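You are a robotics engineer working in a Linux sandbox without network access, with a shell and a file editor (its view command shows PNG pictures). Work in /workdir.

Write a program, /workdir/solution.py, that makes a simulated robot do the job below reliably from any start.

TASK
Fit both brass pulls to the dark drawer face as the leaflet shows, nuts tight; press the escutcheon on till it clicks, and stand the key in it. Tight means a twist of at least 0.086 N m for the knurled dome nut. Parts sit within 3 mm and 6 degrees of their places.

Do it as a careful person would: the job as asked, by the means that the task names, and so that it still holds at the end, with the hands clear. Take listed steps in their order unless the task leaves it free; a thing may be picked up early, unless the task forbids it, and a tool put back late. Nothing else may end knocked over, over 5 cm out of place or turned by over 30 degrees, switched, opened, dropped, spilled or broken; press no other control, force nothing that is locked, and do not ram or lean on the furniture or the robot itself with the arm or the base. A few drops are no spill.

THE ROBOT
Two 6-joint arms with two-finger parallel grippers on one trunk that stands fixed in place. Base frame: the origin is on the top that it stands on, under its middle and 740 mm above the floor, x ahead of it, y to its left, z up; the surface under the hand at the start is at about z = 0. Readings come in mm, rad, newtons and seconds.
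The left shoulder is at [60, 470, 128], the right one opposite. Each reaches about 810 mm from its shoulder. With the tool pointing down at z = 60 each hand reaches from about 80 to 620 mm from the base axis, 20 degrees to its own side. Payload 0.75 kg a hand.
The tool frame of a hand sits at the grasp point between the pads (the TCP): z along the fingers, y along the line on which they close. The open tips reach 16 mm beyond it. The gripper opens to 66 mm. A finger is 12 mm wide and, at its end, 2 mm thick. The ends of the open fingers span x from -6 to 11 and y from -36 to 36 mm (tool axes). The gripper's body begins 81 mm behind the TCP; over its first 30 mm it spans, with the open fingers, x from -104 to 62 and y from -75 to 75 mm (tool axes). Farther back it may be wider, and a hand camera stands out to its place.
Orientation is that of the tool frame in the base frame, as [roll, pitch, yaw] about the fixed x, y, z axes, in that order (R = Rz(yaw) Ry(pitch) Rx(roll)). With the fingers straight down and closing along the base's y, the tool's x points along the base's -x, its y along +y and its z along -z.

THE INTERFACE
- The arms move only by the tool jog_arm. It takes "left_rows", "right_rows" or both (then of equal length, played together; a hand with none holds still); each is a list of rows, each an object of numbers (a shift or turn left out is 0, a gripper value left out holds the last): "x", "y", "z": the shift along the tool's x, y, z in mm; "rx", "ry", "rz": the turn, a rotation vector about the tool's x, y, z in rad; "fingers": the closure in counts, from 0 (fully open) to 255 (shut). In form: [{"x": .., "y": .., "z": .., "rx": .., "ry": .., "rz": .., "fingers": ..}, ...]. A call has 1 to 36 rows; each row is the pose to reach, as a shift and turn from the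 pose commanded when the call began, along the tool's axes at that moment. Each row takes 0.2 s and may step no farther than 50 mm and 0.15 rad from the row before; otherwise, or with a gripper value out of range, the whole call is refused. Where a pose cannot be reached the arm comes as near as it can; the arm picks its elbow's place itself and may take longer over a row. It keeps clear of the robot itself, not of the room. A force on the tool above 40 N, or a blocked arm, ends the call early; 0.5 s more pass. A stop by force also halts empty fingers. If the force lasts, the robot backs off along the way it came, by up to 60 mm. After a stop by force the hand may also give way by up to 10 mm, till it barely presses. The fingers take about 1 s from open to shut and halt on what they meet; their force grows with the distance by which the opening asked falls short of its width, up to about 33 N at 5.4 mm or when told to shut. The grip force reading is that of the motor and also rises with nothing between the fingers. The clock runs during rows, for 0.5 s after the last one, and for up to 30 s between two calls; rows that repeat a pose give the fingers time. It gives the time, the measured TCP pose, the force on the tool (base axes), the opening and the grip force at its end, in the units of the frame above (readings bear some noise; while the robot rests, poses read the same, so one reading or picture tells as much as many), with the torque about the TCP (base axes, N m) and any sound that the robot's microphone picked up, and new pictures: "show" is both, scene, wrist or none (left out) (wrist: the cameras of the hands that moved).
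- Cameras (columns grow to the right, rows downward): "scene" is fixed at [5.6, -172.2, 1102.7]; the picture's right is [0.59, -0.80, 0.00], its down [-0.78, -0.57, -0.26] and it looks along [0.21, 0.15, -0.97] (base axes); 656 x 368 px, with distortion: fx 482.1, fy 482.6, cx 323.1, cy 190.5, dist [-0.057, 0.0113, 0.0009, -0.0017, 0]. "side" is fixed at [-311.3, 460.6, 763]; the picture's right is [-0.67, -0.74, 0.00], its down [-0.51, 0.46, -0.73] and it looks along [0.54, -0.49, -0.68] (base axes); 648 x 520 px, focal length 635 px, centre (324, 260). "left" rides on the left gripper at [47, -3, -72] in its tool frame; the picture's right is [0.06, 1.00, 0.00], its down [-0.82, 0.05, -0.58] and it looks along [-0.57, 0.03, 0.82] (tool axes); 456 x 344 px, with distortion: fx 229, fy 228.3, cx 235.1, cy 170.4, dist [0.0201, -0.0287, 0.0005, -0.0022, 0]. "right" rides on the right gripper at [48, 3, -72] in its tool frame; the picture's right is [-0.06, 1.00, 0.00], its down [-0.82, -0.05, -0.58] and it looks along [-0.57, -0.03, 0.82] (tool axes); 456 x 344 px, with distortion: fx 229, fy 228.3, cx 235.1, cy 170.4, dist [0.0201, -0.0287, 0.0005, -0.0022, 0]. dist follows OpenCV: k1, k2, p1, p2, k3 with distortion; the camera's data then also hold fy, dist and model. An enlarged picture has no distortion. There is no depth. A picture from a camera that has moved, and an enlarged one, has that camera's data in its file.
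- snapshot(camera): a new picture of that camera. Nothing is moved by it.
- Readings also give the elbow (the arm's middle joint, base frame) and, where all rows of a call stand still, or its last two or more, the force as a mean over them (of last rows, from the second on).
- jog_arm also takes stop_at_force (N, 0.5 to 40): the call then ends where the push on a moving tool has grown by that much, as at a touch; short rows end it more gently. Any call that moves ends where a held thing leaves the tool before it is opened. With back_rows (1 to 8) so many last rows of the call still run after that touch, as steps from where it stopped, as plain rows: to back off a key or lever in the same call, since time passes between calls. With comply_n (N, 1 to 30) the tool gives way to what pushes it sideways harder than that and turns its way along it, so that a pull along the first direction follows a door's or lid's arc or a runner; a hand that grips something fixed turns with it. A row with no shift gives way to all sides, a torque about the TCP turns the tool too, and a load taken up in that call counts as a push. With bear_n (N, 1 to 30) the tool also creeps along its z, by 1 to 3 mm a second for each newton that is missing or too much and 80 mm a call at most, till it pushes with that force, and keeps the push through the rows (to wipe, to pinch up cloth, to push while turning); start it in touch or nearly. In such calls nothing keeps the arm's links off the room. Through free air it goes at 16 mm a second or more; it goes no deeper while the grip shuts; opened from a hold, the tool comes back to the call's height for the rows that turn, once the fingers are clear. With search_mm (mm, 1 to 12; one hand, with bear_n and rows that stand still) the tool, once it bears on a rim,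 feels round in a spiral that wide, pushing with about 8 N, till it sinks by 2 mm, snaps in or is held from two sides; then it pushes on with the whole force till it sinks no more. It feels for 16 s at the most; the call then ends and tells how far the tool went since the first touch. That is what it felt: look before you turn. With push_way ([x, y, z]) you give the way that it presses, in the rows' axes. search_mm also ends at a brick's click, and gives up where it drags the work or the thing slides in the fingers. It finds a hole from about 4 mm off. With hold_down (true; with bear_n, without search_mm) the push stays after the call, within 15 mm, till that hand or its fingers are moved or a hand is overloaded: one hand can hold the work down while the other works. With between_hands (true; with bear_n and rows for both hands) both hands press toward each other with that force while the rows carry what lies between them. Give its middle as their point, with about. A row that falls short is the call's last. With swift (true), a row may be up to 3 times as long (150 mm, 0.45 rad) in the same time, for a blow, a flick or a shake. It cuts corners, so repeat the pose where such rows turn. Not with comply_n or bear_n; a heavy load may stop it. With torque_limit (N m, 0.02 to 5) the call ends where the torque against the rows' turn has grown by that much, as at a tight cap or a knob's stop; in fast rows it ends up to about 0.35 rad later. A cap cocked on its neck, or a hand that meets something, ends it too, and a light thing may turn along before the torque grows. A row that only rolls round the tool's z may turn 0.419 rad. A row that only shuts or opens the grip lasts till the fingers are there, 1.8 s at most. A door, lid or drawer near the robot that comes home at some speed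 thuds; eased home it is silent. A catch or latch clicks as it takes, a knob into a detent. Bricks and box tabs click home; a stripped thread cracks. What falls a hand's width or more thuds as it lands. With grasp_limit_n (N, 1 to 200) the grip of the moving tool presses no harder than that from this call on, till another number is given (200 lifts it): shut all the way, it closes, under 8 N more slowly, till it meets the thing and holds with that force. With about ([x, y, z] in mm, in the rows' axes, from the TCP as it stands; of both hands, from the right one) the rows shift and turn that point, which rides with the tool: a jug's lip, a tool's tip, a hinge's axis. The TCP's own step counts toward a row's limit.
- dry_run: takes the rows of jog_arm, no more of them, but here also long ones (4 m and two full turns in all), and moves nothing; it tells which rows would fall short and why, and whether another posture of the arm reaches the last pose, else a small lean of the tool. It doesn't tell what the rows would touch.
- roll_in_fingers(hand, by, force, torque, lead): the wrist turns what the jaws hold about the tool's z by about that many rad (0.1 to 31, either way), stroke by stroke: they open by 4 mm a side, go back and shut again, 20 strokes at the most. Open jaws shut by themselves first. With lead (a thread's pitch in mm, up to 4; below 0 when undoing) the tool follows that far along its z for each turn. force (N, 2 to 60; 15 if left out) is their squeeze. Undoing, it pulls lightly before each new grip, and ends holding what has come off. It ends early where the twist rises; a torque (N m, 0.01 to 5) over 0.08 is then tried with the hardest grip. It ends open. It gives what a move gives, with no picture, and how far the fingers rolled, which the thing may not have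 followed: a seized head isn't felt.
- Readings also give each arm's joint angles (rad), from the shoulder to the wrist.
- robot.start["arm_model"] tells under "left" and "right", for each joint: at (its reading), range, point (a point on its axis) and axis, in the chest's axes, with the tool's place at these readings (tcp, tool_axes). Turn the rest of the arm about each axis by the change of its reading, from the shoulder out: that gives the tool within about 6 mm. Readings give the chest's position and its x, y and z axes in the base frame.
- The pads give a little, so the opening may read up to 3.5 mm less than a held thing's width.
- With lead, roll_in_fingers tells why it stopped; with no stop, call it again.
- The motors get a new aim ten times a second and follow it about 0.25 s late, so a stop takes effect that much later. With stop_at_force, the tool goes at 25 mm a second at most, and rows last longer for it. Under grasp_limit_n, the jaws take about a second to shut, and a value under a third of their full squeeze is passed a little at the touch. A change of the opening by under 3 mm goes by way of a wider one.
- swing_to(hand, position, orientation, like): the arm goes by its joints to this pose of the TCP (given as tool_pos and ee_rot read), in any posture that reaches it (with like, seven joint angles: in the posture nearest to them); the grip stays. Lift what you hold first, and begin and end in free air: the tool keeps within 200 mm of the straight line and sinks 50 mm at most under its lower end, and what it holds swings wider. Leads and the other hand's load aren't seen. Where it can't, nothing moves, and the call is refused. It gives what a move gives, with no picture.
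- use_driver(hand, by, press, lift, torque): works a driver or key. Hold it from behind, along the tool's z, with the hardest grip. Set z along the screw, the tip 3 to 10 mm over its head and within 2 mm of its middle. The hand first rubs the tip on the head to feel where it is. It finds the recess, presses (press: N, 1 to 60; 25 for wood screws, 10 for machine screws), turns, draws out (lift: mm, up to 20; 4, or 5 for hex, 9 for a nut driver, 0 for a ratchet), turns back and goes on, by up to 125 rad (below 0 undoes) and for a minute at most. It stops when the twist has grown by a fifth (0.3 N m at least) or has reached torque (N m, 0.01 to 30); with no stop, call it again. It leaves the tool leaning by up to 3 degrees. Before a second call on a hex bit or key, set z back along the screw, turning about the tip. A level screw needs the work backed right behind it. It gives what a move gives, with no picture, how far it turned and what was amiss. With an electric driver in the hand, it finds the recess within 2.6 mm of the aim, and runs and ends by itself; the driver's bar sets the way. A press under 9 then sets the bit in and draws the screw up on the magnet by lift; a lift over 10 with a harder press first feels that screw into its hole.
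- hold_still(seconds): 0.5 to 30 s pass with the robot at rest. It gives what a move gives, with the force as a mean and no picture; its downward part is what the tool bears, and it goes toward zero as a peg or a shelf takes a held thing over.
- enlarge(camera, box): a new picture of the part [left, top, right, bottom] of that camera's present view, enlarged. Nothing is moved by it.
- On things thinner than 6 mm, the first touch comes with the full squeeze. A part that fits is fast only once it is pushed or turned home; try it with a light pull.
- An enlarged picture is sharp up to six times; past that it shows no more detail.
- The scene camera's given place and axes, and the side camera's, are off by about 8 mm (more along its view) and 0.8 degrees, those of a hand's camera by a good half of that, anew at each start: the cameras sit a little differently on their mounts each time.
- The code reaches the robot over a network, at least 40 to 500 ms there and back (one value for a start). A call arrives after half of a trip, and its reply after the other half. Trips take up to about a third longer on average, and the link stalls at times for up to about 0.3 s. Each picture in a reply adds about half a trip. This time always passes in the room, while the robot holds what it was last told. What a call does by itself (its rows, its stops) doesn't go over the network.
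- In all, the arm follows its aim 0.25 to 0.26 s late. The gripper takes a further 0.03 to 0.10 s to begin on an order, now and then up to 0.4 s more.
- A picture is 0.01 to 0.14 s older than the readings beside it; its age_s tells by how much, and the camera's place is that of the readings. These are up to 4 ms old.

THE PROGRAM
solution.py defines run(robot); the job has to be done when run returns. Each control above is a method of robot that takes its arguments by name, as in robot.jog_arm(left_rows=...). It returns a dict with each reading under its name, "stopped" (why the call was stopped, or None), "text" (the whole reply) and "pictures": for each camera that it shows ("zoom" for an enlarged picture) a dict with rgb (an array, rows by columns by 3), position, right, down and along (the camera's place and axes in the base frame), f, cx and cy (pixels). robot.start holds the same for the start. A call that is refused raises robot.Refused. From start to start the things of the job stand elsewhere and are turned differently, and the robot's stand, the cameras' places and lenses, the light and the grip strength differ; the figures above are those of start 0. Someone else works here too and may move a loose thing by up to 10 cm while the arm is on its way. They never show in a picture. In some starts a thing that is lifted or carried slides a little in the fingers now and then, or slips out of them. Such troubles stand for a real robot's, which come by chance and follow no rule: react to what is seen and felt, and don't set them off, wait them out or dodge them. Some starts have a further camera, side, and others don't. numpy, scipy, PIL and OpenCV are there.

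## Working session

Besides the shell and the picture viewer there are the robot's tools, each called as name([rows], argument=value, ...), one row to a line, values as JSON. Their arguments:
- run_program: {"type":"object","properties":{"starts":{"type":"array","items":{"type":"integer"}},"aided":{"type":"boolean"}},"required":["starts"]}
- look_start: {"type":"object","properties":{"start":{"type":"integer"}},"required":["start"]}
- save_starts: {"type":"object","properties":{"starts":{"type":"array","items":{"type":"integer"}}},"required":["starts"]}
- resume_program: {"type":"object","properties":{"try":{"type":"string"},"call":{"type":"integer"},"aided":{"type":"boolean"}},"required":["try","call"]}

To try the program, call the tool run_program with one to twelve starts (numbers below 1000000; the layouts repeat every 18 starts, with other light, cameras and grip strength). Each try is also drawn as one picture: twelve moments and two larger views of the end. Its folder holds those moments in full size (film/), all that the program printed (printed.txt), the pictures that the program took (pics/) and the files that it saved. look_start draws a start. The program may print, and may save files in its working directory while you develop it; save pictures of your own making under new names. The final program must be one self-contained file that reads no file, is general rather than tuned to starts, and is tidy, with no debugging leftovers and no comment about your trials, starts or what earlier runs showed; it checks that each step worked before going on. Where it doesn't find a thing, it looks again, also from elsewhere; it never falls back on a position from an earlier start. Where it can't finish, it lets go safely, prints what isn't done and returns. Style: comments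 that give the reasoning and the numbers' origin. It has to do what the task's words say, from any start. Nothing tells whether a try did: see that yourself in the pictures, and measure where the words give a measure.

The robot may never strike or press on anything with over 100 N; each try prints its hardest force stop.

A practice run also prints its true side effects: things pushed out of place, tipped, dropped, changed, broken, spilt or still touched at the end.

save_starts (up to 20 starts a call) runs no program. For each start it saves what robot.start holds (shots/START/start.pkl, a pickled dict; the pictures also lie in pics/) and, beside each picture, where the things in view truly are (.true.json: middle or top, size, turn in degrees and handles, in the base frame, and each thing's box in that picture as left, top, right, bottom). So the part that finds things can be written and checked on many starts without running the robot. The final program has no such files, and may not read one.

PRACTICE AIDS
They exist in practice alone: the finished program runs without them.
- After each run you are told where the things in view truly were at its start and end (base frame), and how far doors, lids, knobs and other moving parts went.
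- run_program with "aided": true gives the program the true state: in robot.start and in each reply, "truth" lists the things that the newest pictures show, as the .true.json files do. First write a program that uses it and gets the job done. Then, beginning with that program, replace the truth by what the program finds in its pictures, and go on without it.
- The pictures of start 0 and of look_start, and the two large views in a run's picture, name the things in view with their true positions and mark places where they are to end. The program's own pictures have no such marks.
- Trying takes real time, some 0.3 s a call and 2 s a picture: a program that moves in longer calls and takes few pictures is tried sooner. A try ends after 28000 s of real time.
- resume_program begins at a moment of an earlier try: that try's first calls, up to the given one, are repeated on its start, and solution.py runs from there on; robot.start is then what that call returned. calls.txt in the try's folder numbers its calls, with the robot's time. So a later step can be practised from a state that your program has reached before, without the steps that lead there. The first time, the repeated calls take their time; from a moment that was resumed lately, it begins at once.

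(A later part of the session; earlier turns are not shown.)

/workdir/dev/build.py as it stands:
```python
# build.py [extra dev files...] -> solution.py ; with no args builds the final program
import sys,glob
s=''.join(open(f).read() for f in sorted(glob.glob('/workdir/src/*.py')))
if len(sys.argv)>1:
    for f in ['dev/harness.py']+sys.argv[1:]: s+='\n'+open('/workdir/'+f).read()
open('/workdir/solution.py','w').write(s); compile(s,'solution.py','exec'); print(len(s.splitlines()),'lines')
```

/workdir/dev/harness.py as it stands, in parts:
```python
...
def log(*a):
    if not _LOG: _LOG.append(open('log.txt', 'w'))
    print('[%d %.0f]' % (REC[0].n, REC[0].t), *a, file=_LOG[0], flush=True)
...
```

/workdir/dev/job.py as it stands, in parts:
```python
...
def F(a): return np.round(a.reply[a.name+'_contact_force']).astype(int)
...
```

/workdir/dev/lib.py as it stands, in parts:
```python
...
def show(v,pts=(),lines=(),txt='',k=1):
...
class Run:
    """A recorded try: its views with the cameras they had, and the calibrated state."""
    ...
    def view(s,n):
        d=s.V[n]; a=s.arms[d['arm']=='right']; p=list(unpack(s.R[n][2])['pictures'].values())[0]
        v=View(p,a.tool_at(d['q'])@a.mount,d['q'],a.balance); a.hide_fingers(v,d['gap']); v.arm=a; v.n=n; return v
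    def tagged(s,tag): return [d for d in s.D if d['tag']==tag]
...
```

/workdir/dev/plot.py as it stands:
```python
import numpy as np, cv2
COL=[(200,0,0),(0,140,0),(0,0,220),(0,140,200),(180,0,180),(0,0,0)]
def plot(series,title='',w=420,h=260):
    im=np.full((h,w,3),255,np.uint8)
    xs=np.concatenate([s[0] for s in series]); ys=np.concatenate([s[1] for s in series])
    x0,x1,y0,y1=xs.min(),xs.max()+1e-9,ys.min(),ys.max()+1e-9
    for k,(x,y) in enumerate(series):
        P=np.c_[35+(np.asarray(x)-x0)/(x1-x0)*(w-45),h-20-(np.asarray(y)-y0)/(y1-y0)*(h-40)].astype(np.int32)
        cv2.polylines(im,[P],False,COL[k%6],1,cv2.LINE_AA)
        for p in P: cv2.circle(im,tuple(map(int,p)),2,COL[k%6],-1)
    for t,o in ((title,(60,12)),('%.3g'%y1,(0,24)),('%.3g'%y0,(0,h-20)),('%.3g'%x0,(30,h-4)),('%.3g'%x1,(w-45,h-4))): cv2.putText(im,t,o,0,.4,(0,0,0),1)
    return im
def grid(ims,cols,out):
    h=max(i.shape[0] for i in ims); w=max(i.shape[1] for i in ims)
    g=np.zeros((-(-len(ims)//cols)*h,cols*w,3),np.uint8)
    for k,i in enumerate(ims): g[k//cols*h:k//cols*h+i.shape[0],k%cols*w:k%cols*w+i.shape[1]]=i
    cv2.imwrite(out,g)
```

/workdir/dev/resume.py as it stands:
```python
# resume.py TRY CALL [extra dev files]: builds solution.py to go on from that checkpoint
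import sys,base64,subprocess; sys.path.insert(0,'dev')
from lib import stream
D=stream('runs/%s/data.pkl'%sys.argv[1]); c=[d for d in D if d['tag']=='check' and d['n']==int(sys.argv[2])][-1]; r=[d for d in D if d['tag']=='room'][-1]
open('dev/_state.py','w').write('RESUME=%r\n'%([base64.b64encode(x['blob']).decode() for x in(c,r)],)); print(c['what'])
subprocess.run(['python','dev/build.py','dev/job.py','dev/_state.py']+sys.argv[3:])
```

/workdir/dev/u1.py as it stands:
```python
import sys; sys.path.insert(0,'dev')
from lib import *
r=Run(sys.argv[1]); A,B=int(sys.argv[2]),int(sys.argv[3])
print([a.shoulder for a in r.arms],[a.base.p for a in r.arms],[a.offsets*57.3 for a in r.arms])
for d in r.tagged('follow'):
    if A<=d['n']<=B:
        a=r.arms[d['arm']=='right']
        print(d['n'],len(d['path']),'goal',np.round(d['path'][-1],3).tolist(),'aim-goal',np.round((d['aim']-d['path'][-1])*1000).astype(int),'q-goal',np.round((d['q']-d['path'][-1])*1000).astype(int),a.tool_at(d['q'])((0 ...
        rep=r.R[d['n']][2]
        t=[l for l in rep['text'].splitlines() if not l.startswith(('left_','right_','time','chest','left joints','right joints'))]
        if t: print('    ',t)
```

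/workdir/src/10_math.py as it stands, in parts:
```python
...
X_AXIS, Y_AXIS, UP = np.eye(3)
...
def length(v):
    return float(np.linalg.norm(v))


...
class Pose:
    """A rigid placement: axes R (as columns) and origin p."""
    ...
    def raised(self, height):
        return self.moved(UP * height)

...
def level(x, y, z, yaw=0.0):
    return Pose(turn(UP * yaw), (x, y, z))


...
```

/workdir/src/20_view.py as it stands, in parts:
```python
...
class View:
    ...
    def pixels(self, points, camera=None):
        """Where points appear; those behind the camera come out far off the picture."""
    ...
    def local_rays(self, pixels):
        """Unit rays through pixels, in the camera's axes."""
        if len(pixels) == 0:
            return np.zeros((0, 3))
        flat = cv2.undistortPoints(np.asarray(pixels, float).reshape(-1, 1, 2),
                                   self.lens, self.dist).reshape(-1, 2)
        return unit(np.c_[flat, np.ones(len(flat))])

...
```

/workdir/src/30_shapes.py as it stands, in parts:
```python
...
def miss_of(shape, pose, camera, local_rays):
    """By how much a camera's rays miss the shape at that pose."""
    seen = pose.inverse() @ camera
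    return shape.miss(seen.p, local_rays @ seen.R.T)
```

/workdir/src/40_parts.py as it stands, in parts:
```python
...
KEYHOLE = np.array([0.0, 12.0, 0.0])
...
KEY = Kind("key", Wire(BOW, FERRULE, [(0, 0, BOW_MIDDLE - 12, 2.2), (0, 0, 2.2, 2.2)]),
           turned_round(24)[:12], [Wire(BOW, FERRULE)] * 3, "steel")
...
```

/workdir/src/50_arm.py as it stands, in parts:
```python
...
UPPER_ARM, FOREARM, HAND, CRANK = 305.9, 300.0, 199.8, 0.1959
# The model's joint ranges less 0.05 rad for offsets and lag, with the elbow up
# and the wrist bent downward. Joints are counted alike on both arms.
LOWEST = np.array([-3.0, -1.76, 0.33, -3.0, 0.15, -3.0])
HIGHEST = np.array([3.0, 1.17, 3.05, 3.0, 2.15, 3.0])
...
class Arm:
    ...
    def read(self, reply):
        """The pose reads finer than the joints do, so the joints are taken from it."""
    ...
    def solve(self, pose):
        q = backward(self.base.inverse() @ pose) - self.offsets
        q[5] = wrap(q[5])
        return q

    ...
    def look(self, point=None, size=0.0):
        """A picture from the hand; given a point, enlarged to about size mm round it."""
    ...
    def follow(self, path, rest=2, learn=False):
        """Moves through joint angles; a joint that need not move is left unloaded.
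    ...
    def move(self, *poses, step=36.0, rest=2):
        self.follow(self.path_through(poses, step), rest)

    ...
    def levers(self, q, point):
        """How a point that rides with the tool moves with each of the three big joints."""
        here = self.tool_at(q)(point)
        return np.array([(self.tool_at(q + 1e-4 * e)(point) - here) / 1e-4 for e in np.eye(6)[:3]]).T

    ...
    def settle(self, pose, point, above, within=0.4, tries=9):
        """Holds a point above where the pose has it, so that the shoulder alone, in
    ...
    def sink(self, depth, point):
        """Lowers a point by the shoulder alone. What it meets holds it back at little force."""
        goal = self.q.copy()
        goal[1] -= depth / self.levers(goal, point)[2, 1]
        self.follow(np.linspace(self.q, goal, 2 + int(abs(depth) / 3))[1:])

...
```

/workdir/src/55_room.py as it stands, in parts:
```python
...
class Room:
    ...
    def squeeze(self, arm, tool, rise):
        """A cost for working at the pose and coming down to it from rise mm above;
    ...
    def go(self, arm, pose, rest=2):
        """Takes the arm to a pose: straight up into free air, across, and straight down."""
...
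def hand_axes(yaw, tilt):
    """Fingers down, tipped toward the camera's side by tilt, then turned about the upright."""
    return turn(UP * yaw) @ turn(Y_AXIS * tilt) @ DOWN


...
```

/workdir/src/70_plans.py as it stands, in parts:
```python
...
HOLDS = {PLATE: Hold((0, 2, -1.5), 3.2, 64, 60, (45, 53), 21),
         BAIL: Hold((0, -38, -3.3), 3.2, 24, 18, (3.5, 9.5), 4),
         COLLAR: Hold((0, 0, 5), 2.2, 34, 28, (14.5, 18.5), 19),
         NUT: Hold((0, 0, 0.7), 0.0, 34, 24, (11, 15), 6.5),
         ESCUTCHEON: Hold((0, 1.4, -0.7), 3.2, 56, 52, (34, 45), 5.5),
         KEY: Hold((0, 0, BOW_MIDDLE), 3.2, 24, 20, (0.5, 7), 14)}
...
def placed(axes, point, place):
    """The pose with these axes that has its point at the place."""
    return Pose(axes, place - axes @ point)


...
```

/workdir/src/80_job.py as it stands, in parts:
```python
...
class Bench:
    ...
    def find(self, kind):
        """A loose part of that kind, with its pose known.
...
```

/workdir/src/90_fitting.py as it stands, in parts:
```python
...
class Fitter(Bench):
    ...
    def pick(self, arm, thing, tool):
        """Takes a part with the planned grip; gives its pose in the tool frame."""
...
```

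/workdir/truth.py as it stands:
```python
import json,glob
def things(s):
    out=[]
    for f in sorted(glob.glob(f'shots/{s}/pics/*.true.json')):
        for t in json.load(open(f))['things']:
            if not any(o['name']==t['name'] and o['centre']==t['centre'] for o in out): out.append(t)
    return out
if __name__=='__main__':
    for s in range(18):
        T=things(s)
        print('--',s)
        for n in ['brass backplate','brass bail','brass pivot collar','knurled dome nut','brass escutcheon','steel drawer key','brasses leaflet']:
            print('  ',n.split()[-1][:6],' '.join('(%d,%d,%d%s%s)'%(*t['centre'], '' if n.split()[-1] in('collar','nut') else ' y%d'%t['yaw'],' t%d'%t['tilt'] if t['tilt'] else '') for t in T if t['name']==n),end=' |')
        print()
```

```bash
cd /workdir && cat src/55_room.py
```

```text
# ---------------------------------------------------------------- the room

def hand_points():
    """The gripper's body as the interface gives it, and its camera, in the tool frame."""
    xs, ys = np.linspace(-104, 62, 7), np.linspace(-75, 75, 7)
    return np.array([(x, y, -81) for x in xs for y in ys]
                    + [(x, y, -135) for x in xs[::2] for y in ys[::2]]
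                    + [(64, y, -60) for y in (-21, 21)])


def finger_points(gap, heights=(0, 6, 12, 20, 30, 45, 65)):
    """Points on both fingers at some heights above their tips (see finger_rim)."""
    return np.array([(x, side * y, TIPS - h) for h in heights for side in (-1, 1)
                     for x in np.linspace(-1.8 - 0.355 * h, 8.2 + 0.187 * h, 3)
                     for y in (gap / 2, gap / 2 + 2 + 0.47 * h)])


HAND_POINTS = hand_points()
TALL = 2000.0


class Room:
    """What stands on the bench, as heights on a grid, and the ways round it.

    There are three maps. close is true to size, for the fingers at work. near has
    everything 8 mm broader, and the arm must keep out of it. wide has everything
    22 mm broader, and the arm keeps out of it where it can."""

    CELL, LOW = 2.5, np.array([-300.0, -900.0])

    def __init__(self, arms):
        self.x, self.y = np.mgrid[self.LOW[0]:850:self.CELL, self.LOW[1]:900:self.CELL]
        self.cells = np.stack([self.x, self.y, 0 * self.x], -1)
        # The camera mast at the origin, and the arms' feet.
        self.robot = np.maximum(self.disc((0, 0), 32, TALL), self.disc((0, 0), 50, 80))
        for arm in arms:
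            for radius, height in ((102, 30), (70, 85), (48, 170)):
                self.robot = np.maximum(self.robot, self.disc(arm.shoulder, radius, height))
        self.close, self.near, self.wide = (self.spread(self.robot, by) for by in (0, 8, 22))

    def disc(self, centre, radius, height):
        return height * (np.hypot(self.x - centre[0], self.y - centre[1]) < radius)

    def spread(self, heights, by):
        size = 2 * round(by / self.CELL) + 1
        return cv2.dilate(np.float32(heights), cv2.getStructuringElement(cv2.MORPH_ELLIPSE, (size, size)))

    def at(self, grid, points):
        index = np.rint((np.asarray(points)[..., :2] - self.LOW) / self.CELL).astype(int)
        index = np.clip(index, 0, np.array(grid.shape) - 1)
        return grid[index[..., 0], index[..., 1]]

    def chart(self, views, face):
        """Maps the bench from the survey's pictures."""
        counts = np.zeros((4,) + self.x.shape)
        for view in views:
            paper = view.grey & (view.light > 0.7 * np.percentile(view.light, 80))
            layers = np.stack([np.ones_like(paper), view.bench, paper, view.warm > 0.17], -1)
            values, plain = view.sample(layers, view.pixels(self.cells))
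            counts += np.moveaxis(values, -1, 0) * plain
        seen, bench, paper, wood = counts
        x, y = np.moveaxis(face.inverse()(self.cells)[..., :2], -1, 0)
        # The bench stands in a corner: walls run along its right end and its back.
        walls = (x > 690 - 10) | (y > 430 - 10)
        self.bare = closed(bench > 0, 11) & ~walls & (self.robot == 0) & (self.x > -30) & (x > -670)
        board = (np.abs(x) < FACE_HALF[0] + 1) & (np.abs(y) < FACE_HALF[1] + 1)
        clamps = (np.abs(np.abs(x) - 130) < 22) & (np.abs(y) < 79)
        self.board = board
        self.bare &= ~board & ~clamps
        self.leaflet = self.slope((bench == 0) & (paper > 0.4 * seen) & (y > 60) & ~walls)
        self.fixed = np.max([self.robot, TALL * walls, FACE_HEIGHT * (board | clamps), self.leaflet]
                            + [self.disc(face(stud), 10, FACE_HEIGHT + 29) for stud in STUDS], axis=0)
        # Where a loose part may lie: on the bench or a tray, within reach.
        self.open = (self.fixed == 0) & (self.x > -30) & (self.x < 600) & (x > -670)
        # Trays with their rests, and the things lying at the back, stay under 28 mm.
        self.low = 28.0 * ((bench == 0) & (seen > 0) & ~self.bare & (self.x > 100))

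    def slope(self, paper):
        """The leaflet's heights: from its front edge it leans back at 54 degrees, up to 265 mm."""
        found = patches(opened(closed(paper, 9), 7), 2000)
        if not found:
            raise Trouble("the leaflet is not in view, so the way round it is unknown")
        mask = np.zeros(paper.shape, np.uint8)
        cv2.fillConvexPoly(mask, cv2.convexHull(np.int32(max(found, key=len))), 1)
        mask = grown(mask, 2)
        behind = np.cumsum(np.maximum.accumulate(mask, axis=0), axis=0) * self.CELL
        return np.minimum(behind * 1.38, 275) * (behind < 260)

    def furnish(self, loose):
        """Makes the maps; loose lists the (place, radius, height) of movable things."""
        self.close, heights, free = self.fixed, np.maximum(self.fixed, self.low), self.bare
        for place, radius, height in loose:
            disc = self.disc(place, radius, height)
            heights, free = np.maximum(heights, disc), free & (disc == 0)
            if height > 70:
                self.close = np.maximum(self.close, disc)
        self.near = self.spread(heights, 8)
        self.wide = self.spread(np.maximum(heights, self.spread(self.leaflet, 15)), 22)
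        self.space = cv2.distanceTransform(free.astype(np.uint8), cv2.DIST_L2, 5) * self.CELL

    # -- how much room there is

    def margins(self, arm, q, fingers=True):
        """The arm's least height over the near and the wide map, in mm.

        It counts the hand's body, the forearm (100 mm thick) and, unless they are at
        work, the fingers with what they hold."""
        tool = arm.tool_at(q)
        plane = turn(UP * q[0])
        knuckle = arm.shoulder + plane @ (300 * np.sin(q[1]), 0, 300 * np.cos(q[1]))
        axis = np.linspace(knuckle, tool.p - HAND * tool.R[:, 2], 9)
        rim = np.c_[ring(0, 0, 30, 4), np.full(4, -50)] @ plane.T
        points = np.r_[tool(HAND_POINTS), (axis[:, None] + rim).reshape(-1, 3)]
        if fingers:
            points = np.r_[points, tool(np.r_[finger_points(arm.gap, (0, 30, 65)), arm.load])]
        return [float(np.min(points[:, 2] - self.at(grid, points))) for grid in (self.near, self.wide)]

    def admits(self, arm, pose):
        """Whether the arm can stand at the pose with its fingers in free air."""
        return arm.reaches(pose) and self.margins(arm, arm.solve(pose))[1] > 8

    def squeeze(self, arm, tool, rise):
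        """A cost for working at the pose and coming down to it from rise mm above;
        infinite if the arm does not reach or does not fit."""
        if not (arm.reaches(tool) and arm.reaches(tool.raised(rise))):
            return np.inf
        near, wide = self.margins(arm, arm.solve(tool), fingers=False)
        # The wrist is 540 mm out when the elbow has 55 degrees left to straighten.
        stretch = max(length(tool.p - HAND * tool.R[:, 2] - arm.shoulder) - 540, 0) / 40
        return np.inf if near < 5 else 3 * (wide < 5) + stretch + 0.1 * abs(arm.solve(tool)[5])

    def finger_squeeze(self, tool, gaps):
        """A cost for the fingers' nearness to fixed things, on the way down and as they shut."""
        points = tool(np.concatenate([finger_points(gap) for gap in gaps]))
        heights = self.at(self.close, points[:, None] + np.c_[ring(0, 0, 3, 6), np.zeros(6)])
        inside = (heights > 0) & (points[:, 2:] < heights - 4)
        return np.inf if inside.all(1).any() else 0.3 * inside.sum()

    def in_sight(self, eye, points, grid):
        steps = np.linspace(points, np.broadcast_to(eye, np.shape(points)), 60)[1:]
        return np.all(steps[..., 2] > self.at(grid, steps), axis=0)

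    # -- getting about

    def perch(self, arm, pose):
        """The pose raised as little as will put it in free air."""
        heights = np.arange(0, 100, 12)
        margins = np.array([self.margins(arm, np.clip(arm.solve(pose.raised(height)), LOWEST, HIGHEST))
                            for height in heights])
        return pose.raised(heights[np.argmax(np.minimum(margins[:, 0], 18) + 100 * (margins[:, 1] > 18))])

    def go(self, arm, pose, rest=2):
        """Takes the arm to a pose: straight up into free air, across, and straight down."""
        start, end = self.perch(arm, arm.tool), self.perch(arm, pose)
        first, last = (np.clip(arm.solve(p), LOWEST, HIGHEST) for p in (start, end))
        least = min(8, self.margins(arm, first)[0], self.margins(arm, last)[0]) - 3
        routes = [[]] + [[aloft(arm, start, height, radii, heading), aloft(arm, end, height, radii, heading)]
                         for height in (0, 125, 175, 235) for radii in ((0, 900), (320, 500), (320, 380))
                         for heading in (2.0, 1.1)]
        best = np.inf, None
        for route in routes:
            path = [first]
            for point in route + [end]:
                path += arm.line(path[-1], point)
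            near, wide = np.array([self.margins(arm, q) for q in path]).T
            cost = np.sum(wide < 12) + len(path) / 20
            if near.min() >= max(least, -20) and cost < best[0]:
                best = cost, route
                if wide.min() >= 12:
                    break
        if best[1] is None:
            raise Trouble(f"there is no clear way for the {arm.name} arm")
        poses, before = [], arm.tool
        for point in [start] + best[1] + [end, pose]:
            if length(point.p - before.p) + 100 * length(turn_of(point.R @ before.R.T)) > 0.5:
                poses.append(point)
            before = point
        arm.move(*(poses or [pose]), rest=rest)


def aloft(arm, pose, height, radii, heading):
    """The pose at no less than that height, within the given distances of the shoulder,
    and swung no farther toward the other arm than the heading; 1.1 rad clears the mast."""
    out = (pose.p - arm.shoulder) * (1, 1, 0)
    swing = turn(UP * arm.side * max(-arm.side * angle_about(UP, X_AXIS, out) - heading, 0))
    place = arm.shoulder + swing @ unit(out) * np.clip(length(out), *radii)
    return Pose(swing @ pose.R, (*place[:2], max(pose.p[2], height)))


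def hand_axes(yaw, tilt):
    """Fingers down, tipped toward the camera's side by tilt, then turned about the upright."""
    return turn(UP * yaw) @ turn(Y_AXIS * tilt) @ DOWN


def fanned(arm, heading, radius, height, tilt):
    """A pose in the arm's own plane; degrees, with the heading counted toward the other arm."""
    yaw = -arm.side * np.radians(heading)
    place = arm.shoulder[:2] + radius * np.array([np.cos(yaw), np.sin(yaw)])
    return Pose(hand_axes(yaw, np.radians(tilt)), (*place, height))


def sighting_pose(arm, point, yaw, tilt, distance):
    """The tool's pose that shows a point just beyond the fingertips, 15 degrees off their line."""
    axes = hand_axes(yaw, tilt)
    return Pose(axes, point - axes @ (arm.mount.p + distance * np.array([-0.257, 0, 0.966])))


def viewpoints(room, arm, point, size, tilt_wanted=0.1):
    """Two poses 70 mm apart from which the arm sees a thing well, or None."""
    rim = point + np.c_[ring(0, 0, 0.4 * size, 8), np.zeros(8)]
    options = []
    for tilt, yaw, distance in product((0, 0.25, -0.25, 0.5, -0.5, 0.75), AROUND, (170, 215)):
        middle = sighting_pose(arm, point, yaw, tilt, distance)
        if arm.reaches(middle):
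            poses = [middle @ Pose(p=Y_AXIS * side) for side in (-35, 35)]
            hidden = 1 - np.mean([room.in_sight(pose(arm.mount.p), rim, room.fixed) for pose in poses])
            options.append((2 * abs(tilt - tilt_wanted) + 0.1 * abs(arm.solve(middle)[5])
                            + 4 * hidden + distance / 100 + 0.2 * DICE.random(), poses))
    for _, poses in sorted(options, key=lambda option: option[0]):
        if all(room.admits(arm, pose) for pose in poses):
            return sorted(poses, key=lambda pose: length(pose.p - arm.tool.p))
    return None
```

```bash
cd /workdir && cat > dev/fits.py <<'E'
# fits.py RUN N,N,... [cols] [k]: pictures of the logged fits with their outlines
import sys; sys.path.insert(0,'dev')
from lib import *
K={k.name:k for k in HOLDS}
def outline(kind,pose,v):
    h,w=v.rgb.shape[:2]; px=np.stack(np.meshgrid(np.arange(0,w,1.5),np.arange(0,h,1.5)),-1).reshape(-1,2)
    c=v.pixels(pose(kind.shape.cloud)); px=px[np.all((px>c.min(0)-15)&(px<c.max(0)+15),1)]
    if not len(px): return px
    m=miss_of(kind.shape,pose,v.camera,v.local_rays(px)); s=length(pose(kind.middle)-v.camera.p)/v.lens[0,0]
    return px[np.abs(m)<.5*s][::3]
if __name__=='__main__':
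    ims=[]; k=float(sys.argv[3]) if len(sys.argv)>3 else 1
    for item in sys.argv[1].split('+'):
        name,ns=item.split(':'); r=Run(name)
        for n in map(int,ns.split(',')):
            v=r.view(n); f=[d for d in r.tagged('fit') if n in d['views'] and d['kind']]
            pts=[outline(K[f[-1]['kind']],Pose(f[-1]['R'],f[-1]['p']),v)] if f else []
            ims.append(show(v,pts,txt='%s %d %s'%(name,n,'%s %.2f'%(f[-1]['who'],f[-1]['score']) if f else ''),k=k))
    cv2.imwrite('v/o.png',grid(ims,int(sys.argv[2]) if len(sys.argv)>2 else 3))
E
python dev/fits.py 017_start0:139,147,159,187,212,216+017_start12:320,330,104 3
```

```text
Traceback (most recent call last):
  File "/workdir/dev/fits.py", line 19, in <module>
    cv2.imwrite('v/o.png',grid(ims,int(sys.argv[2]) if len(sys.argv)>2 else 3))
                          ~~~~^^^^^^^^^^^^^^^^^^^^^^^^^^^^^^^^^^^^^^^^^^^^^^^^
TypeError: grid() missing 1 required positional argument: 'out'
```

View /workdir/v/o.png

```text
The path /workdir/v/o.png does not exist. Please provide a valid path.
```

```bash
cd /workdir && sed -i "s#cv2.imwrite('v/o.png',grid(ims,int(sys.argv\[2\]) if len(sys.argv)>2 else 3))#grid(ims,int(sys.argv[2]) if len(sys.argv)>2 else 3,'v/o.png')#" dev/fits.py && grep -n "def grid" -A8 dev/plot.py && python dev/fits.py 017_start0:139,147,159,187,212,216+017_start12:320,330,104 3
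```

```text
13:def grid(ims,cols,out):
14-    h=max(i.shape[0] for i in ims); w=max(i.shape[1] for i in ims)
15-    g=np.zeros((-(-len(ims)//cols)*h,cols*w,3),np.uint8)
16-    for k,i in enumerate(ims): g[k//cols*h:k//cols*h+i.shape[0],k%cols*w:k%cols*w+i.shape[1]]=i
17-    cv2.imwrite(out,g)
```

View /workdir/v/o.png

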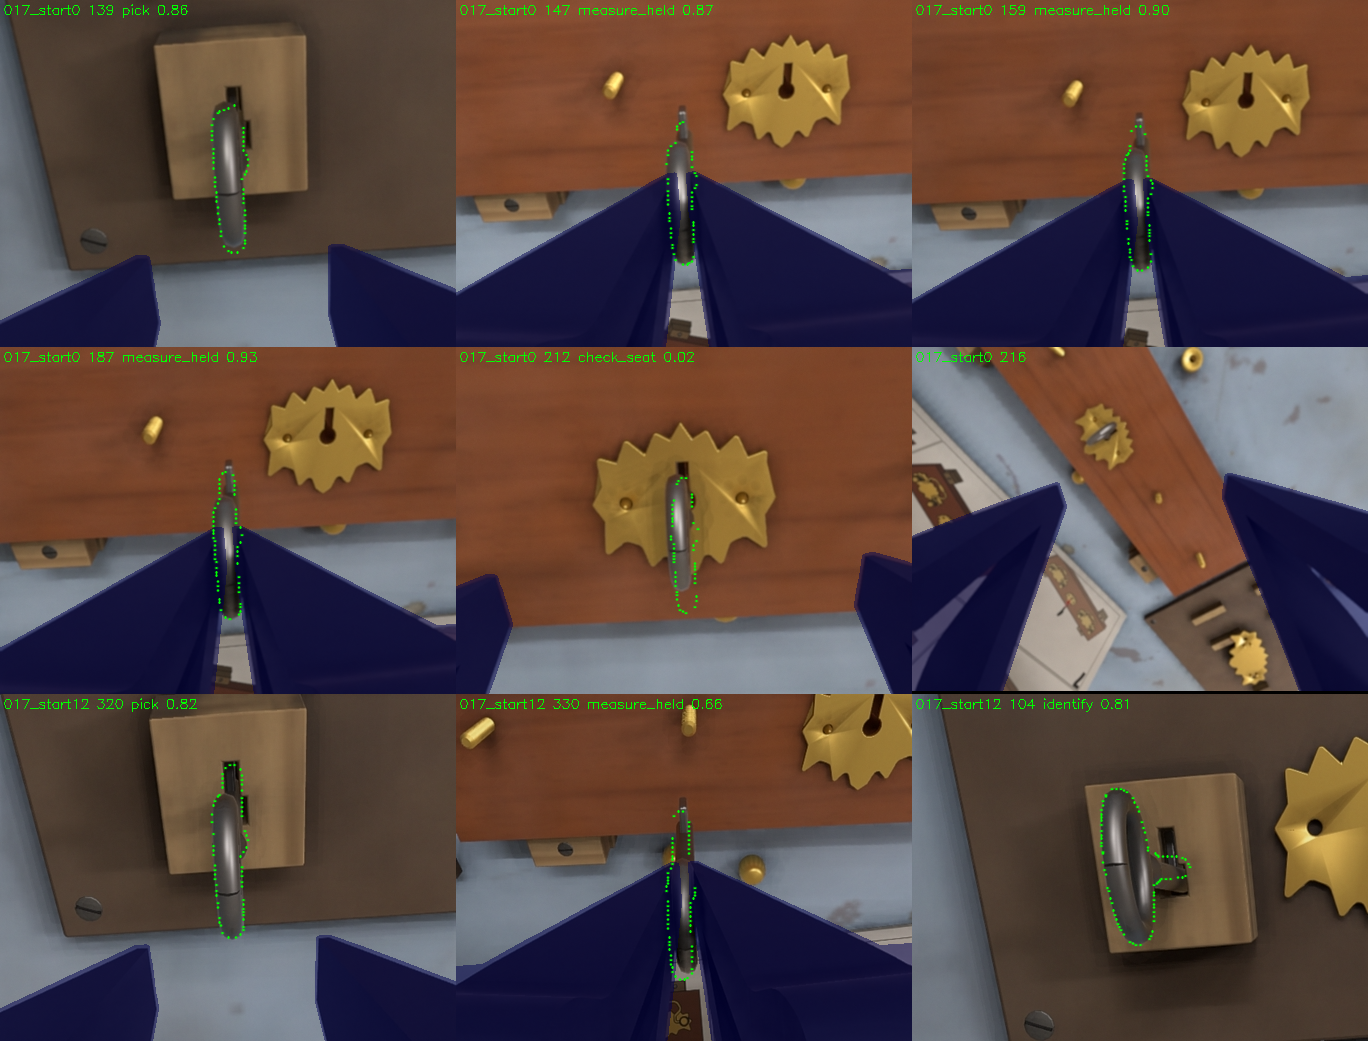

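```bash
cd /workdir && sed -n 1,60p src/10_math.py; cat src/20_view.py src/65_finding.py; python - <<'E'
import json
for t in json.load(open('shots/0/pics/000_scene.true.json')) if False else []: pass
import sys; sys.path.insert(0,'.')
import truth
for t in truth.things(0):
    if 'key' in str(t.get('name','')) : print(t)
E
```

```text
import copy
from functools import cached_property
from itertools import product

import cv2
import numpy as np
from scipy.spatial.transform import Rotation

X_AXIS, Y_AXIS, UP = np.eye(3)
DOWN = np.diag([-1.0, 1.0, -1.0])       # fingers down, camera on the robot's side
AROUND = np.arange(-6, 6) * np.pi / 6   # headings to choose from
DICE = np.random.default_rng(0)         # breaks ties, so that a second attempt differs


class Trouble(Exception):
    """A step did not work out; the text says how."""


class Missing(Trouble):
    """A part is nowhere in view, so trying again is of no use."""


# ---------------------------------------------------------------- geometry

def unit(v):
    v = np.asarray(v, float)
    return v / np.maximum(np.linalg.norm(v, axis=-1, keepdims=True), 1e-12)


def length(v):
    return float(np.linalg.norm(v))


def turn(vector):
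    """The rotation matrix of a rotation vector."""
    return cv2.Rodrigues(np.array(vector, float))[0]


def turn_of(matrix):
    """The rotation vector of a rotation matrix."""
    return Rotation.from_matrix(matrix).as_rotvec()


def wrap(angle):
    return (angle + np.pi) % (2 * np.pi) - np.pi


def angle_between(a, b):
    return float(np.arctan2(length(np.cross(a, b)), np.dot(a, b)))


def angle_about(axis, a, b):
    """The turn about axis that takes a's direction to b's."""
    return float(np.arctan2(np.dot(axis, np.cross(a, b)),
                            np.dot(a, b) - np.dot(a, axis) * np.dot(b, axis)))


def aligning(a, b):
    """The smallest rotation that takes direction a to direction b."""
    return turn(unit(np.cross(a, b)) * angle_between(a, b))


# ---------------------------------------------------------------- pictures

class View:
    """One picture: its lens, its colours sorted by material, and where it was taken."""

    def __init__(self, picture, camera, joints=None, balance=(1, 1, 1)):
        self.camera, self.joints = camera, joints
        self.rgb = picture["rgb"].astype(np.float32)
        self.size = np.array(self.rgb.shape[1::-1])
        # The given centre counts from the picture's corner, pixels from their middles.
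        self.lens = np.array([[picture["f"], 0, picture["cx"] - 0.5],
                              [0, picture.get("fy", picture["f"]), picture["cy"] - 0.5],
                              [0, 0, 1]])
        self.dist = np.array(picture.get("dist", np.zeros(5)), float)
        self.zoom = picture["f"] / 229
        self.hidden = np.zeros(self.rgb.shape[:2], bool)      # behind the fingers
        self.outlines = {}
        self.sort_colours(balance)

    def sort_colours(self, balance):
        """Sorts the pixels by material; balance undoes the camera's colour cast."""
        r, g, b = cv2.split(cv2.GaussianBlur(self.rgb, (0, 0), 0.8) * np.float32(balance))
        top = np.maximum(np.maximum(r, g), b)
        self.light = (r + g + b) / 3
        # Yellowness reads about 0.4 on brass, 0.22 on bare wood, 0.18 on the drawer
        # face. Highlights on brass wash out, but nothing else is both so bright and warm.
        self.yellow = (np.minimum(r, g) - b) / (top + 15)
        self.core = (self.yellow > 0.3) | ((g > 205) & (self.yellow > 0.08))
        # Colours blur, so the rim of brass lies halfway between it and what is beside it.
        beside = cv2.erode(self.yellow, np.ones((9, 9)))
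        self.brass = self.core | (grown(self.core, 3) & (self.yellow > (beside + 0.42) / 2))
        # Red over green reads about 0.38 on the drawer face, 0.17 on brass and trays.
        self.red = ((r - g) / (top + 15) > 0.28) & (g - b > 0.08 * r) & (r > 40)
        # Red over blue reads -0.15 on the bench, 0 on paper and steel, 0.3 on the trays.
        self.warm = (r - b) / (top + 15)
        self.bench = (self.warm < -0.07) & (b > 60)
        self.brown = (self.warm > 0.17) & ~self.red & ~self.brass
        self.grey = (self.warm > -0.07) & (self.warm < 0.15)

    def pixels(self, points, camera=None):
        """Where points appear; those behind the camera come out far off the picture."""
        camera = camera or self.camera
        local = (np.asarray(points, float) - camera.p) @ camera.R
        depth = np.maximum(local[..., 2], 1e-3)
        x, y = local[..., 0] / depth, local[..., 1] / depth
        k1, k2, p1, p2 = self.dist[:4]
        rr = np.minimum(x * x + y * y, 2.0)       # the lens model ends at the corners
        gain = 1 + k1 * rr + k2 * rr * rr
        u = x * gain + 2 * p1 * x * y + p2 * (rr + 2 * x * x)
        v = y * gain + p1 * (rr + 2 * y * y) + 2 * p2 * x * y
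        found = np.stack([u, v], -1) * self.lens[[0, 1], [0, 1]] + self.lens[:2, 2]
        return np.where(local[..., 2:] > 5, np.clip(found, -1e4, 1e4), -1e4)

    def local_rays(self, pixels):
        """Unit rays through pixels, in the camera's axes."""
        if len(pixels) == 0:
            return np.zeros((0, 3))
        flat = cv2.undistortPoints(np.asarray(pixels, float).reshape(-1, 1, 2),
                                   self.lens, self.dist).reshape(-1, 2)
        return unit(np.c_[flat, np.ones(len(flat))])

    def rays(self, pixels):
        return self.local_rays(pixels) @ self.camera.R.T

    def ground(self, pixels, height):
        """Where the rays through pixels come down to that height."""
        rays = self.rays(pixels)
        reach = (height - self.camera.p[2]) / np.minimum(rays[:, 2], -1e-3)
        return self.camera.p + rays * reach[:, None]

    def sample(self, image, pixels):
        """The image's values at pixels, and whether each is in plain view."""
        pixels = np.asarray(pixels)
        column, row = np.moveaxis(np.clip(np.rint(pixels), 0, self.size - 1).astype(int), -1, 0)
        inside = ((pixels > 1) & (pixels < self.size - 2)).all(-1)
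        return image[row, column], inside & ~self.hidden[row, column]

    def sharpen(self, points, normals, reach=3, image=None):
        """Slides points along their normals to where the colour changes fastest.

        Gives the new points, to a fraction of a pixel, and which of them are in
        plain view and on a real edge."""
        if len(points) == 0:
            return points, np.zeros(0, bool)
        image = self.rgb if image is None else image
        steps = np.arange(-reach - 0.5, reach + 1.01, 0.5)
        lines = (points[:, None] + steps[:, None] * normals[:, None]).astype(np.float32)
        profile = cv2.remap(image, lines, None, cv2.INTER_LINEAR).reshape(len(points), len(steps), -1)
        change = unit(profile[:, -2:].mean(1) - profile[:, :2].mean(1))
        slope = np.einsum("nkc,nc->nk", profile[:, 2:] - profile[:, :-2], change)
        peak = np.clip(slope.argmax(1), 1, slope.shape[1] - 2)
        near = np.abs(np.arange(slope.shape[1]) - peak[:, None]) <= 3
        weight = np.maximum(slope - 0.4 * slope.max(1, keepdims=True), 0) * near
        shift = (weight * steps[1:-1]).sum(1) / np.maximum(weight.sum(1), 1e-6)
        plain = self.sample(self.hidden, lines[:, [0, -1]])[1].all(1)
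        return points + shift[:, None] * normals, plain & (slope.max(1) > 3)

    def outline(self, mask, reach=3, image=None):
        """The picture's edges along a mask's rim; colour alone is blurred over two pixels."""
        mask = mask.astype(np.uint8)
        loops = [c[:, 0] for c in cv2.findContours(mask, cv2.RETR_LIST, cv2.CHAIN_APPROX_NONE)[0]
                 if len(c) >= 12]
        if not loops:
            return np.zeros((0, 2))
        points = thinned(np.concatenate(loops), 3000)
        down, right = np.gradient(cv2.GaussianBlur(mask.astype(np.float32), (0, 0), 1.5))
        normals = -unit(np.c_[right[points[:, 1], points[:, 0]], down[points[:, 1], points[:, 0]]])
        points, good = self.sharpen(points, normals, reach, image)
        return points[good]

    @cached_property
    def steel(self):
        """Grey, less the thin grey seams where the bench's blue blurs into brown."""
        return opened(self.grey, 1 + 2 * int(min(self.zoom, 2)))

    @cached_property
    def faint_brass(self):
        """Brass in a wide picture, where a wire is too thin to show its full colour."""
        stands_out = cv2.morphologyEx(self.yellow, cv2.MORPH_TOPHAT, np.ones((11, 11)))
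        return self.brass | ((stands_out > 0.2) & (self.yellow > 0.1))

    def mask(self, metal):
        return self.brass if metal == "brass" else self.steel

    def edges(self, metal):
        if metal not in self.outlines:
            self.outlines[metal] = self.outline(closed(self.mask(metal), 3 if self.zoom < 3 else 5),
                                                2 if self.zoom < 1.5 else 3)
        return self.outlines[metal]


def opened(mask, size):
    return cv2.morphologyEx(mask.astype(np.uint8), cv2.MORPH_OPEN, np.ones((size, size))) > 0


def closed(mask, size):
    return cv2.morphologyEx(mask.astype(np.uint8), cv2.MORPH_CLOSE, np.ones((size, size))) > 0


def grown(mask, pixels):
    disc = cv2.getStructuringElement(cv2.MORPH_ELLIPSE, (2 * int(pixels) + 1,) * 2)
    return cv2.dilate(mask.astype(np.uint8), disc) > 0


def patches(mask, least):
    """The mask's connected patches of at least so many pixels, as (column, row) lists."""
    count, labels, stats, _ = cv2.connectedComponentsWithStats(mask.astype(np.uint8))
    return [np.argwhere(labels == n)[:, ::-1] for n in range(1, count)
            if stats[n, cv2.CC_STAT_AREA] >= least]


def thinned(items, most):
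    """At most so many of the items, evenly spread."""
    return items[np.linspace(0, len(items) - 1, min(most, len(items))).astype(int)]


def line_distance(points, corners):
    """Distance of plane points from a chain of corners; positive on the chain's left."""
    start, along = corners[:-1], np.diff(corners, axis=0)
    offset = points[:, None] - start
    part = np.clip((offset * along).sum(-1) / np.maximum((along ** 2).sum(-1), 1e-12), 0, 1)
    gap = np.linalg.norm(offset - part[..., None] * along, axis=-1)
    side = along[:, 0] * offset[..., 1] - along[:, 1] * offset[..., 0]
    nearest = np.arange(len(points)), gap.argmin(1)
    return gap[nearest] * np.sign(side[nearest])


# ---------------------------------------------------------------- finding parts

class Thing:
    """Something loose: at first only a patch of metal, after a close look a known part."""

    def __init__(self, metal, points):
        self.metal, self.points = metal, thinned(points, 200)
        centre, radius = cv2.minEnclosingCircle(np.float32(points[:, :2]))
        self.place, self.size = np.r_[centre, points[:, 2].mean()], 2 * radius
        # The room that it takes. The key stands in a block 30 mm square.
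        self.radius = max(radius + 4, 22 * (metal == "steel"))
        self.height = 72.0 if metal == "steel" else self.place[2] + (6 if self.size < 28 else 20)
        self.kind, self.pose, self.views = None, None, []
        self.next = False       # whether it is already on its way

    @classmethod
    def known(cls, kind, pose, views=()):
        thing = cls(kind.metal, pose(kind.shine(pose.R[2]).cloud))
        thing.kind, thing.pose, thing.views = kind, pose, list(views)
        thing.height = pose(kind.shape.cloud)[:, 2].max() + 2
        return thing

    def may_be(self, kind):
        """A patch may show only a piece of a part, or be smeared by parallax."""
        if self.kind:
            return self.kind is kind
        return self.metal == kind.metal and (kind is KEY or 0.45 * kind.size < self.size < 1.5 * kind.size + 8)

    def covers(self, other):
        """Whether most of the other lies within a centimetre of it, as parallax may put it."""
        gaps = np.linalg.norm(other.points[:, None, :2] - self.points[:, :2], axis=2).min(1)
        return self.metal == other.metal and np.median(gaps) < 10


def metal_patches(view):
    """(metal, the height at which it is likely to lie, pixels) in a wide picture."""
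    for patch in patches(closed(view.faint_brass & ~view.hidden, 3), 25):
        yield "brass", 10.0, patch
    # Steel is grey like paper and stains, but the key alone stands over brown wood.
    for patch in patches(view.steel & ~view.hidden, 25):
        around = thinned(patch, 100)[:, None] + ring(0, 0, 5, 8)
        brown, plain = view.sample(view.brown, around)
        beside = plain & ~view.sample(view.grey, around)[0]
        if len(patch) < 1000 and beside.any() and brown[beside].mean() > 0.8:
            yield "steel", 55.0, patch


def sightings(views, room):
    """The loose things in the survey's pictures, each from its best picture."""
    found = []
    for view in views:
        border = grown(view.hidden, 3)
        border[:3] = border[-3:] = border[:, :3] = border[:, -3:] = True
        for metal, height, patch in metal_patches(view):
            if room.at(room.board, view.ground([patch.mean(0)], FACE_HEIGHT))[0]:
                height += FACE_HEIGHT - 4
            thing = Thing(metal, view.ground(patch, height))
            steepness = -unit(thing.place - view.camera.p)[2]
            if (steepness > 0.55 and 8 < thing.size < 220 and room.at(room.open, thing.place)
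                    and room.in_sight(view.camera.p, thing.place, room.fixed)):
                found.append((steepness - border[patch[:, 1], patch[:, 0]].any(), thing))
    things = []
    for _, thing in sorted(found, key=lambda item: -item[0]):
        if not any(other.covers(thing) for other in things):
            things.append(thing)
    return things


def rough_poses(kind, views, place):
    """The likeliest poses of such a part near a place, for each way up that it may lie.

    The pictures are laid on level planes, where they coincide at the part's own
    height, and its silhouettes are slid over them."""
    cell, silhouettes = kind.silhouettes
    slack = int(25 / cell)
    steps = np.arange(-slack - len(silhouettes[0]) // 2, slack + len(silhouettes[0]) // 2 + 1) * cell
    plane = np.stack(np.meshgrid(steps + place[0], steps + place[1], [0.0], indexing="ij"), -1)[:, :, 0]
    best = [(-1.0, None)] * len(silhouettes)
    for height in np.arange(max(place[2] - 15, 2), place[2] + 18, 4):
        shown = [view.sample(view.mask(kind.metal), view.pixels(plane + UP * height)) for view in views]
        seen = sum(plain for _, plain in shown)
        laid = np.float32(sum((metal - 0.5) * plain for metal, plain in shown) / np.maximum(seen, 1))
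        for n, (axes, silhouette) in enumerate(zip(kind.attitudes, silhouettes)):
            _, match, _, (column, row) = cv2.minMaxLoc(cv2.matchTemplate(laid, silhouette, cv2.TM_CCORR))
            if match > best[n][0]:
                middle = np.r_[place[:2] + (np.array([row, column]) - slack) * cell, height]
                best[n] = match, Pose(axes, middle - axes @ middle_of(kind.shine(axes[2])))
    best.sort(key=lambda item: -item[0])
    poses = [pose for match, pose in best if match > max(0.6 * best[0][0], 0.2)]
    return sum(([pose for pose in poses if abs(pose.tilt - tilt) < 0.1][:3]
                for tilt in {round(pose.tilt, 2) for pose in poses}), [])


def floors_under(kind, pose, views, face):
    """The heights that a small part may rest at, by the colour round it."""
    if np.all(np.abs(face.inverse()(pose.p)[:2]) < FACE_HALF) and pose.p[2] > 25:
        return [FACE_HEIGHT]
    around = pose(kind.middle) + np.c_[ring(0, 0, kind.size / 2 + 3), np.full(24, -6)]
    shown = [view.sample(view.brown, view.pixels(around)) for view in views]
    brown = np.concatenate([value[plain] for value, plain in shown] + [[0.5]]).mean()
    return [0.0] * bool(brown < 0.75) + [TRAY_HEIGHT, REST_HEIGHT] * bool(brown > 0.25)


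def identify(kinds, views, place, face):
    """(score, kind, pose) for the part near a place; the score is that of agreement()."""
    def rated(kind, pose):
        if not kind.round:
            lean = 0.06 if kind is KEY else 0.2
            pose = refined(kind, pose, views, [4, 4, 4, lean, lean, 0.2], [5, 3, 2, 1, 0.7])
            return agreement(kind, pose, views), kind, pose
        # Round parts lie square, but may have any heading.
        pose = refined(kind, pose, views, [3, 3, 3, 0.02, 0.02, 0.3], [3, 1.5, 0.8])
        # From above, a collar on its head differs only in being 5 mm lower.
        afloat = np.abs(kind.lowest(pose) - np.array(floors_under(kind, pose, views, face))).min()
        doubt = 0.05 * max(afloat - 1.5, 0) + 0.08 * (0.3 < pose.tilt < 1.2)     # leaning is rare
        return agreement(kind, pose, views) - doubt, kind, pose

    found = [rated(kind, pose) for kind in kinds for pose in rough_poses(kind, views, place)]
    score, kind, pose = max(found, key=lambda item: item[0], default=(0.0, None, None))
    if kind in (PLATE, BAIL, ESCUTCHEON) and score < 0.85:
        # One that leans on a tray's edge is too far from level for the fit to get there.
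        middle = pose(kind.middle)
        leaning = [turn(np.r_[way, 0]) @ turn(UP * pose.yaw) for way in ring(0, 0, 0.4, 6)]
        found += [rated(kind, Pose(axes, middle - axes @ kind.middle)) for axes in leaning]
    return max(found, key=lambda item: item[0], default=(0.0, None, None))


def bit_to_slot(pose, views):
    """The key's pose with the bit on the side where the block's top shows the dark slot."""
    def light(side):
        points = pose([(0, side * y, 17) for y in (5, 6.5, 8)])
        return max(view.sample(view.light, view.pixels(points))[0].mean() for view in views)

    return pose if light(-1) < light(1) else pose @ level(0, 0, 0, np.pi)
{'name': 'steel drawer key', 'centre': [363.0, -456.0, 41.0], 'size': [5.0, 26.0, 59.0], 'yaw': -90.0, 'tilt': 4, 'foot_top_z': [11.0, 71.0]}
```

```bash
cd /workdir && python - <<'E'
import re
p='src/50_arm.py'; s=open(p).read()
s=s.replace("""# The model's joint ranges less 0.05 rad for offsets and lag, with the elbow up
# and the wrist bent downward. Joints are counted alike on both arms.
LOWEST = np.array([-3.0, -1.76, 0.33, -3.0, 0.15, -3.0])""","""# The model's joint ranges less 0.05 rad for offsets and lag, with the elbow up and short
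# of straight, and the wrist bent downward. Joints are counted alike on both arms.
LOWEST = np.array([-3.0, -1.76, 0.5, -3.0, 0.15, -3.0])""")
open(p,'w').write(s)
E
cat > dev/k1.py <<'E'
def resumed(b):
    thing=b.find(KEY); arm=b.arms[1]; hold=HOLDS[KEY]
    hold.opening=44; hold.shut=(20,28); hold.release=40
    pose=thing.pose; upright=level(*pose(hold.tips)[:2],0,b.face.yaw)
    R=b.face.R@hand_axes(np.pi,TILT_K)
    tool=placed(R,hold.point-5*UP,pose(hold.tips))
    log('q',arm.solve(tool),b.room.squeeze(arm,tool,20))
    held=b.pick(arm,thing,tool)
    def shot(tag):
        v=arm.look((arm.tool@held)(KEY.middle),85); log('SHOT',tag,'gap',arm.gap)
    arm.move(arm.tool.raised(15)); shot('lifted')
    spot=b.face((-10,-25,0))
    tool=placed(R,held.p,spot)
    b.room.go(arm,tool.raised(25)); shot('above')
    arm.settle(tool,held.p,2.5); shot('settled')
    arm.sink(9.5,held.p); shot('pressed')
    for dy in (3,-3,-3,3):
        g=arm.q.copy(); g[:3]+=np.linalg.solve(arm.levers(g,held.p),(0,dy,-5)); arm.follow([g]); log('drag',dy,(arm.tool(held.p)-spot).round(1),F(arm)); shot('drag')
    arm.sink(-10,held.p); shot('up')
    arm.sink(25,held.p); shot('hard')
    arm.sink(-15,held.p); shot('up')
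    b.room.go(arm,placed(R,held.p,b.face(KEYHOLE)).raised(15)); shot('keyhole')
    b.room.go(arm,placed(R,held.p,(250,-200,25))); shot('bench')
TILT_K=-0.45
E
python dev/resume.py 017_start12 316 dev/k1.py
```

```text
2201 lines
key
```

resume_program(try="017_start12", call=316)

```text
start 12: the program ran to its end; ended at 580 s after 48 calls; force stops 1, the hardest at 50 N; side effects: br key is still touched; picture: runs/018_start12/film.png
truly, at the start (base frame, mm): brass backplate middle [287.0, 468.0, 21.0], turned -92.0 degrees; brass bail middle [210.0, 180.0, 3.0], turned -80.0 degrees; brass backplate middle [367.0, 467.0, 22.0], turned -95.0 degrees; brass bail middle [227.0, 344.0, 15.0], turned -36.0 degrees; brass pivot collar middle [213.0, 7.0, 6.0], turned -173.0 degrees; brass pivot collar middle [98.0, -208.0, 6.0], turned -42.0 degrees; brass pivot collar middle [162.0, -350.0, 6.0], turned 28.0 degrees; brass pivot collar middle [497.0, -252.0, 6.0], turned 71.0 degrees; steel drawer key middle [363.0, -256.0, 41.0], turned -90.0 degrees; knurled dome nut middle [409.0, 63.0, 7.0], turned -60.0 degrees; knurled dome nut middle [277.0, -98.0, 7.0], turned -114.0 degrees; knurled dome nut middle [75.0, -58.0, 7.0], turned -86.0 degrees; knurled dome nut middle [399.0, 21.0, 7.0], turned 98.0 degrees; brass escutcheon middle [358.0, -208.0, 10.0], turned -92.0 degrees; brasses leaflet middle [557.0, 113.0, 133.0], turned -84.0 degrees
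truly, at the end (base frame, mm): brass backplate middle [287.0, 468.0, 21.0], turned -92.0 degrees; brass bail middle [210.0, 180.0, 3.0], turned -80.0 degrees; brass backplate middle [367.0, 467.0, 22.0], turned -95.0 degrees; brass bail middle [227.0, 344.0, 15.0], turned -36.0 degrees; brass pivot collar middle [213.0, 7.0, 6.0], turned -173.0 degrees; brass pivot collar middle [98.0, -208.0, 6.0], turned -42.0 degrees; brass pivot collar middle [162.0, -350.0, 6.0], turned 28.0 degrees; brass pivot collar middle [497.0, -252.0, 6.0], turned 71.0 degrees; steel drawer key middle [249.0, -212.0, 53.0], turned -101.0 degrees; knurled dome nut middle [409.0, 63.0, 7.0], turned -60.0 degrees; knurled dome nut middle [277.0, -98.0, 7.0], turned -114.0 degrees; knurled dome nut middle [75.0, -58.0, 7.0], turned -86.0 degrees; knurled dome nut middle [399.0, 21.0, 7.0], turned 98.0 degrees; brass escutcheon middle [124.0, 12.0, 1.0], turned -113.0 degrees; work gloves middle [598.0, 549.0, 13.0], turned -70.0 degrees; brasses leaflet middle [557.0, 113.0, 133.0], turned -84.0 degrees
```

```bash
cd /workdir && cut -c1-220 runs/018_start12/log.txt; N=$(grep SHOT runs/018_start12/log.txt | sed 's/\[\([0-9]*\) .*/\1/' | tr '\n' ',' | sed 's/,$//'); python dev/fits.py 018_start12:$N 4 0.75
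```

```text
[0 514] resumed
[0 514] q [ 0.41  0.06  2.12  0.52  0.84 -1.56] 0.1557168775605627
[0 514]  PICK key right [ 365.5 -246.8   10.9] y-89 t2 tool t26 q5 -1.6
[4 524]    fit pick key [ 365.8 -246.8   10.7] y-88 t2 0.89
[14 538]    settle 1.35 in 9 [-0.4 -0.2  4.7]
[15 540]    sink 4.7 [-4.1 -1.7 -2.4] [-4 -1  1]
[16 541]    shut 25.2
[17 542]   held [20.2  0.6 54.3] y1 t157 gap 24.4 33.0
[19 544] SHOT lifted gap 24.4
[21 548] SHOT above gap 24.4
[27 557]    settle 0.29 in 6 [0.4 0.4 2. ]
[28 557] SHOT settled gap 24.4
[29 559]    sink 9.5 [ 0.2  0.1 -0.1] [ -5 -10   6]
[30 559] SHOT pressed gap 24.3
[31 560] drag 3 [ 1.   4.  -0.5] [ -6 -12   3]
[32 560] SHOT drag gap 24.3
[33 562] drag -3 [ 1.3  4.6 -0.4] [3 8 7]
[34 562] SHOT drag gap 24.3
[35 563] drag -3 [ 1.2  4.3 -0.4] [ 4 10 11]
[36 563] SHOT drag gap 24.3
[37 565] drag 3 [ 1.9  7.8 -0.6] [ -5 -12   2]
[38 565] SHOT drag gap 24.2
[39 567]    sink -10.0 [0.4 6.3 6.5] [ 0  2 -5]
[40 567] SHOT up gap 24.2
[41 570]    sink 25.0 [-0.5  8.4 -1.2] [-3 -6 10]
[42 570] SHOT hard gap 24.2
[43 572]    sink -15.0 [ 0.6 10.5 15.3] [ 5 10  0]
[44 572] SHOT up gap 24.1
[46 574] SHOT keyhole gap 24.1
[48 580] SHOT bench gap 24.1
[48 580] END cpu 4Traceback (most recent call last):
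  File "/workdir/dev/fits.py", line 14, in <module>
    name,ns=item.split(':'); r=Run(name)
                               ~~~^^^^^^
  File "/workdir/dev/lib.py", line 55, in __init__
    s.arms=[Arm(Fake(s.start),h) for h in('left','right')]
            ~~~^^^^^^^^^^^^^^^^^
  File "/workdir/src/50_arm.py", line 82, in __init__
    picture = start["pictures"][name]
              ~~~~~~~~~~~~~~~~~^^^^^^
KeyError: 'left'
```

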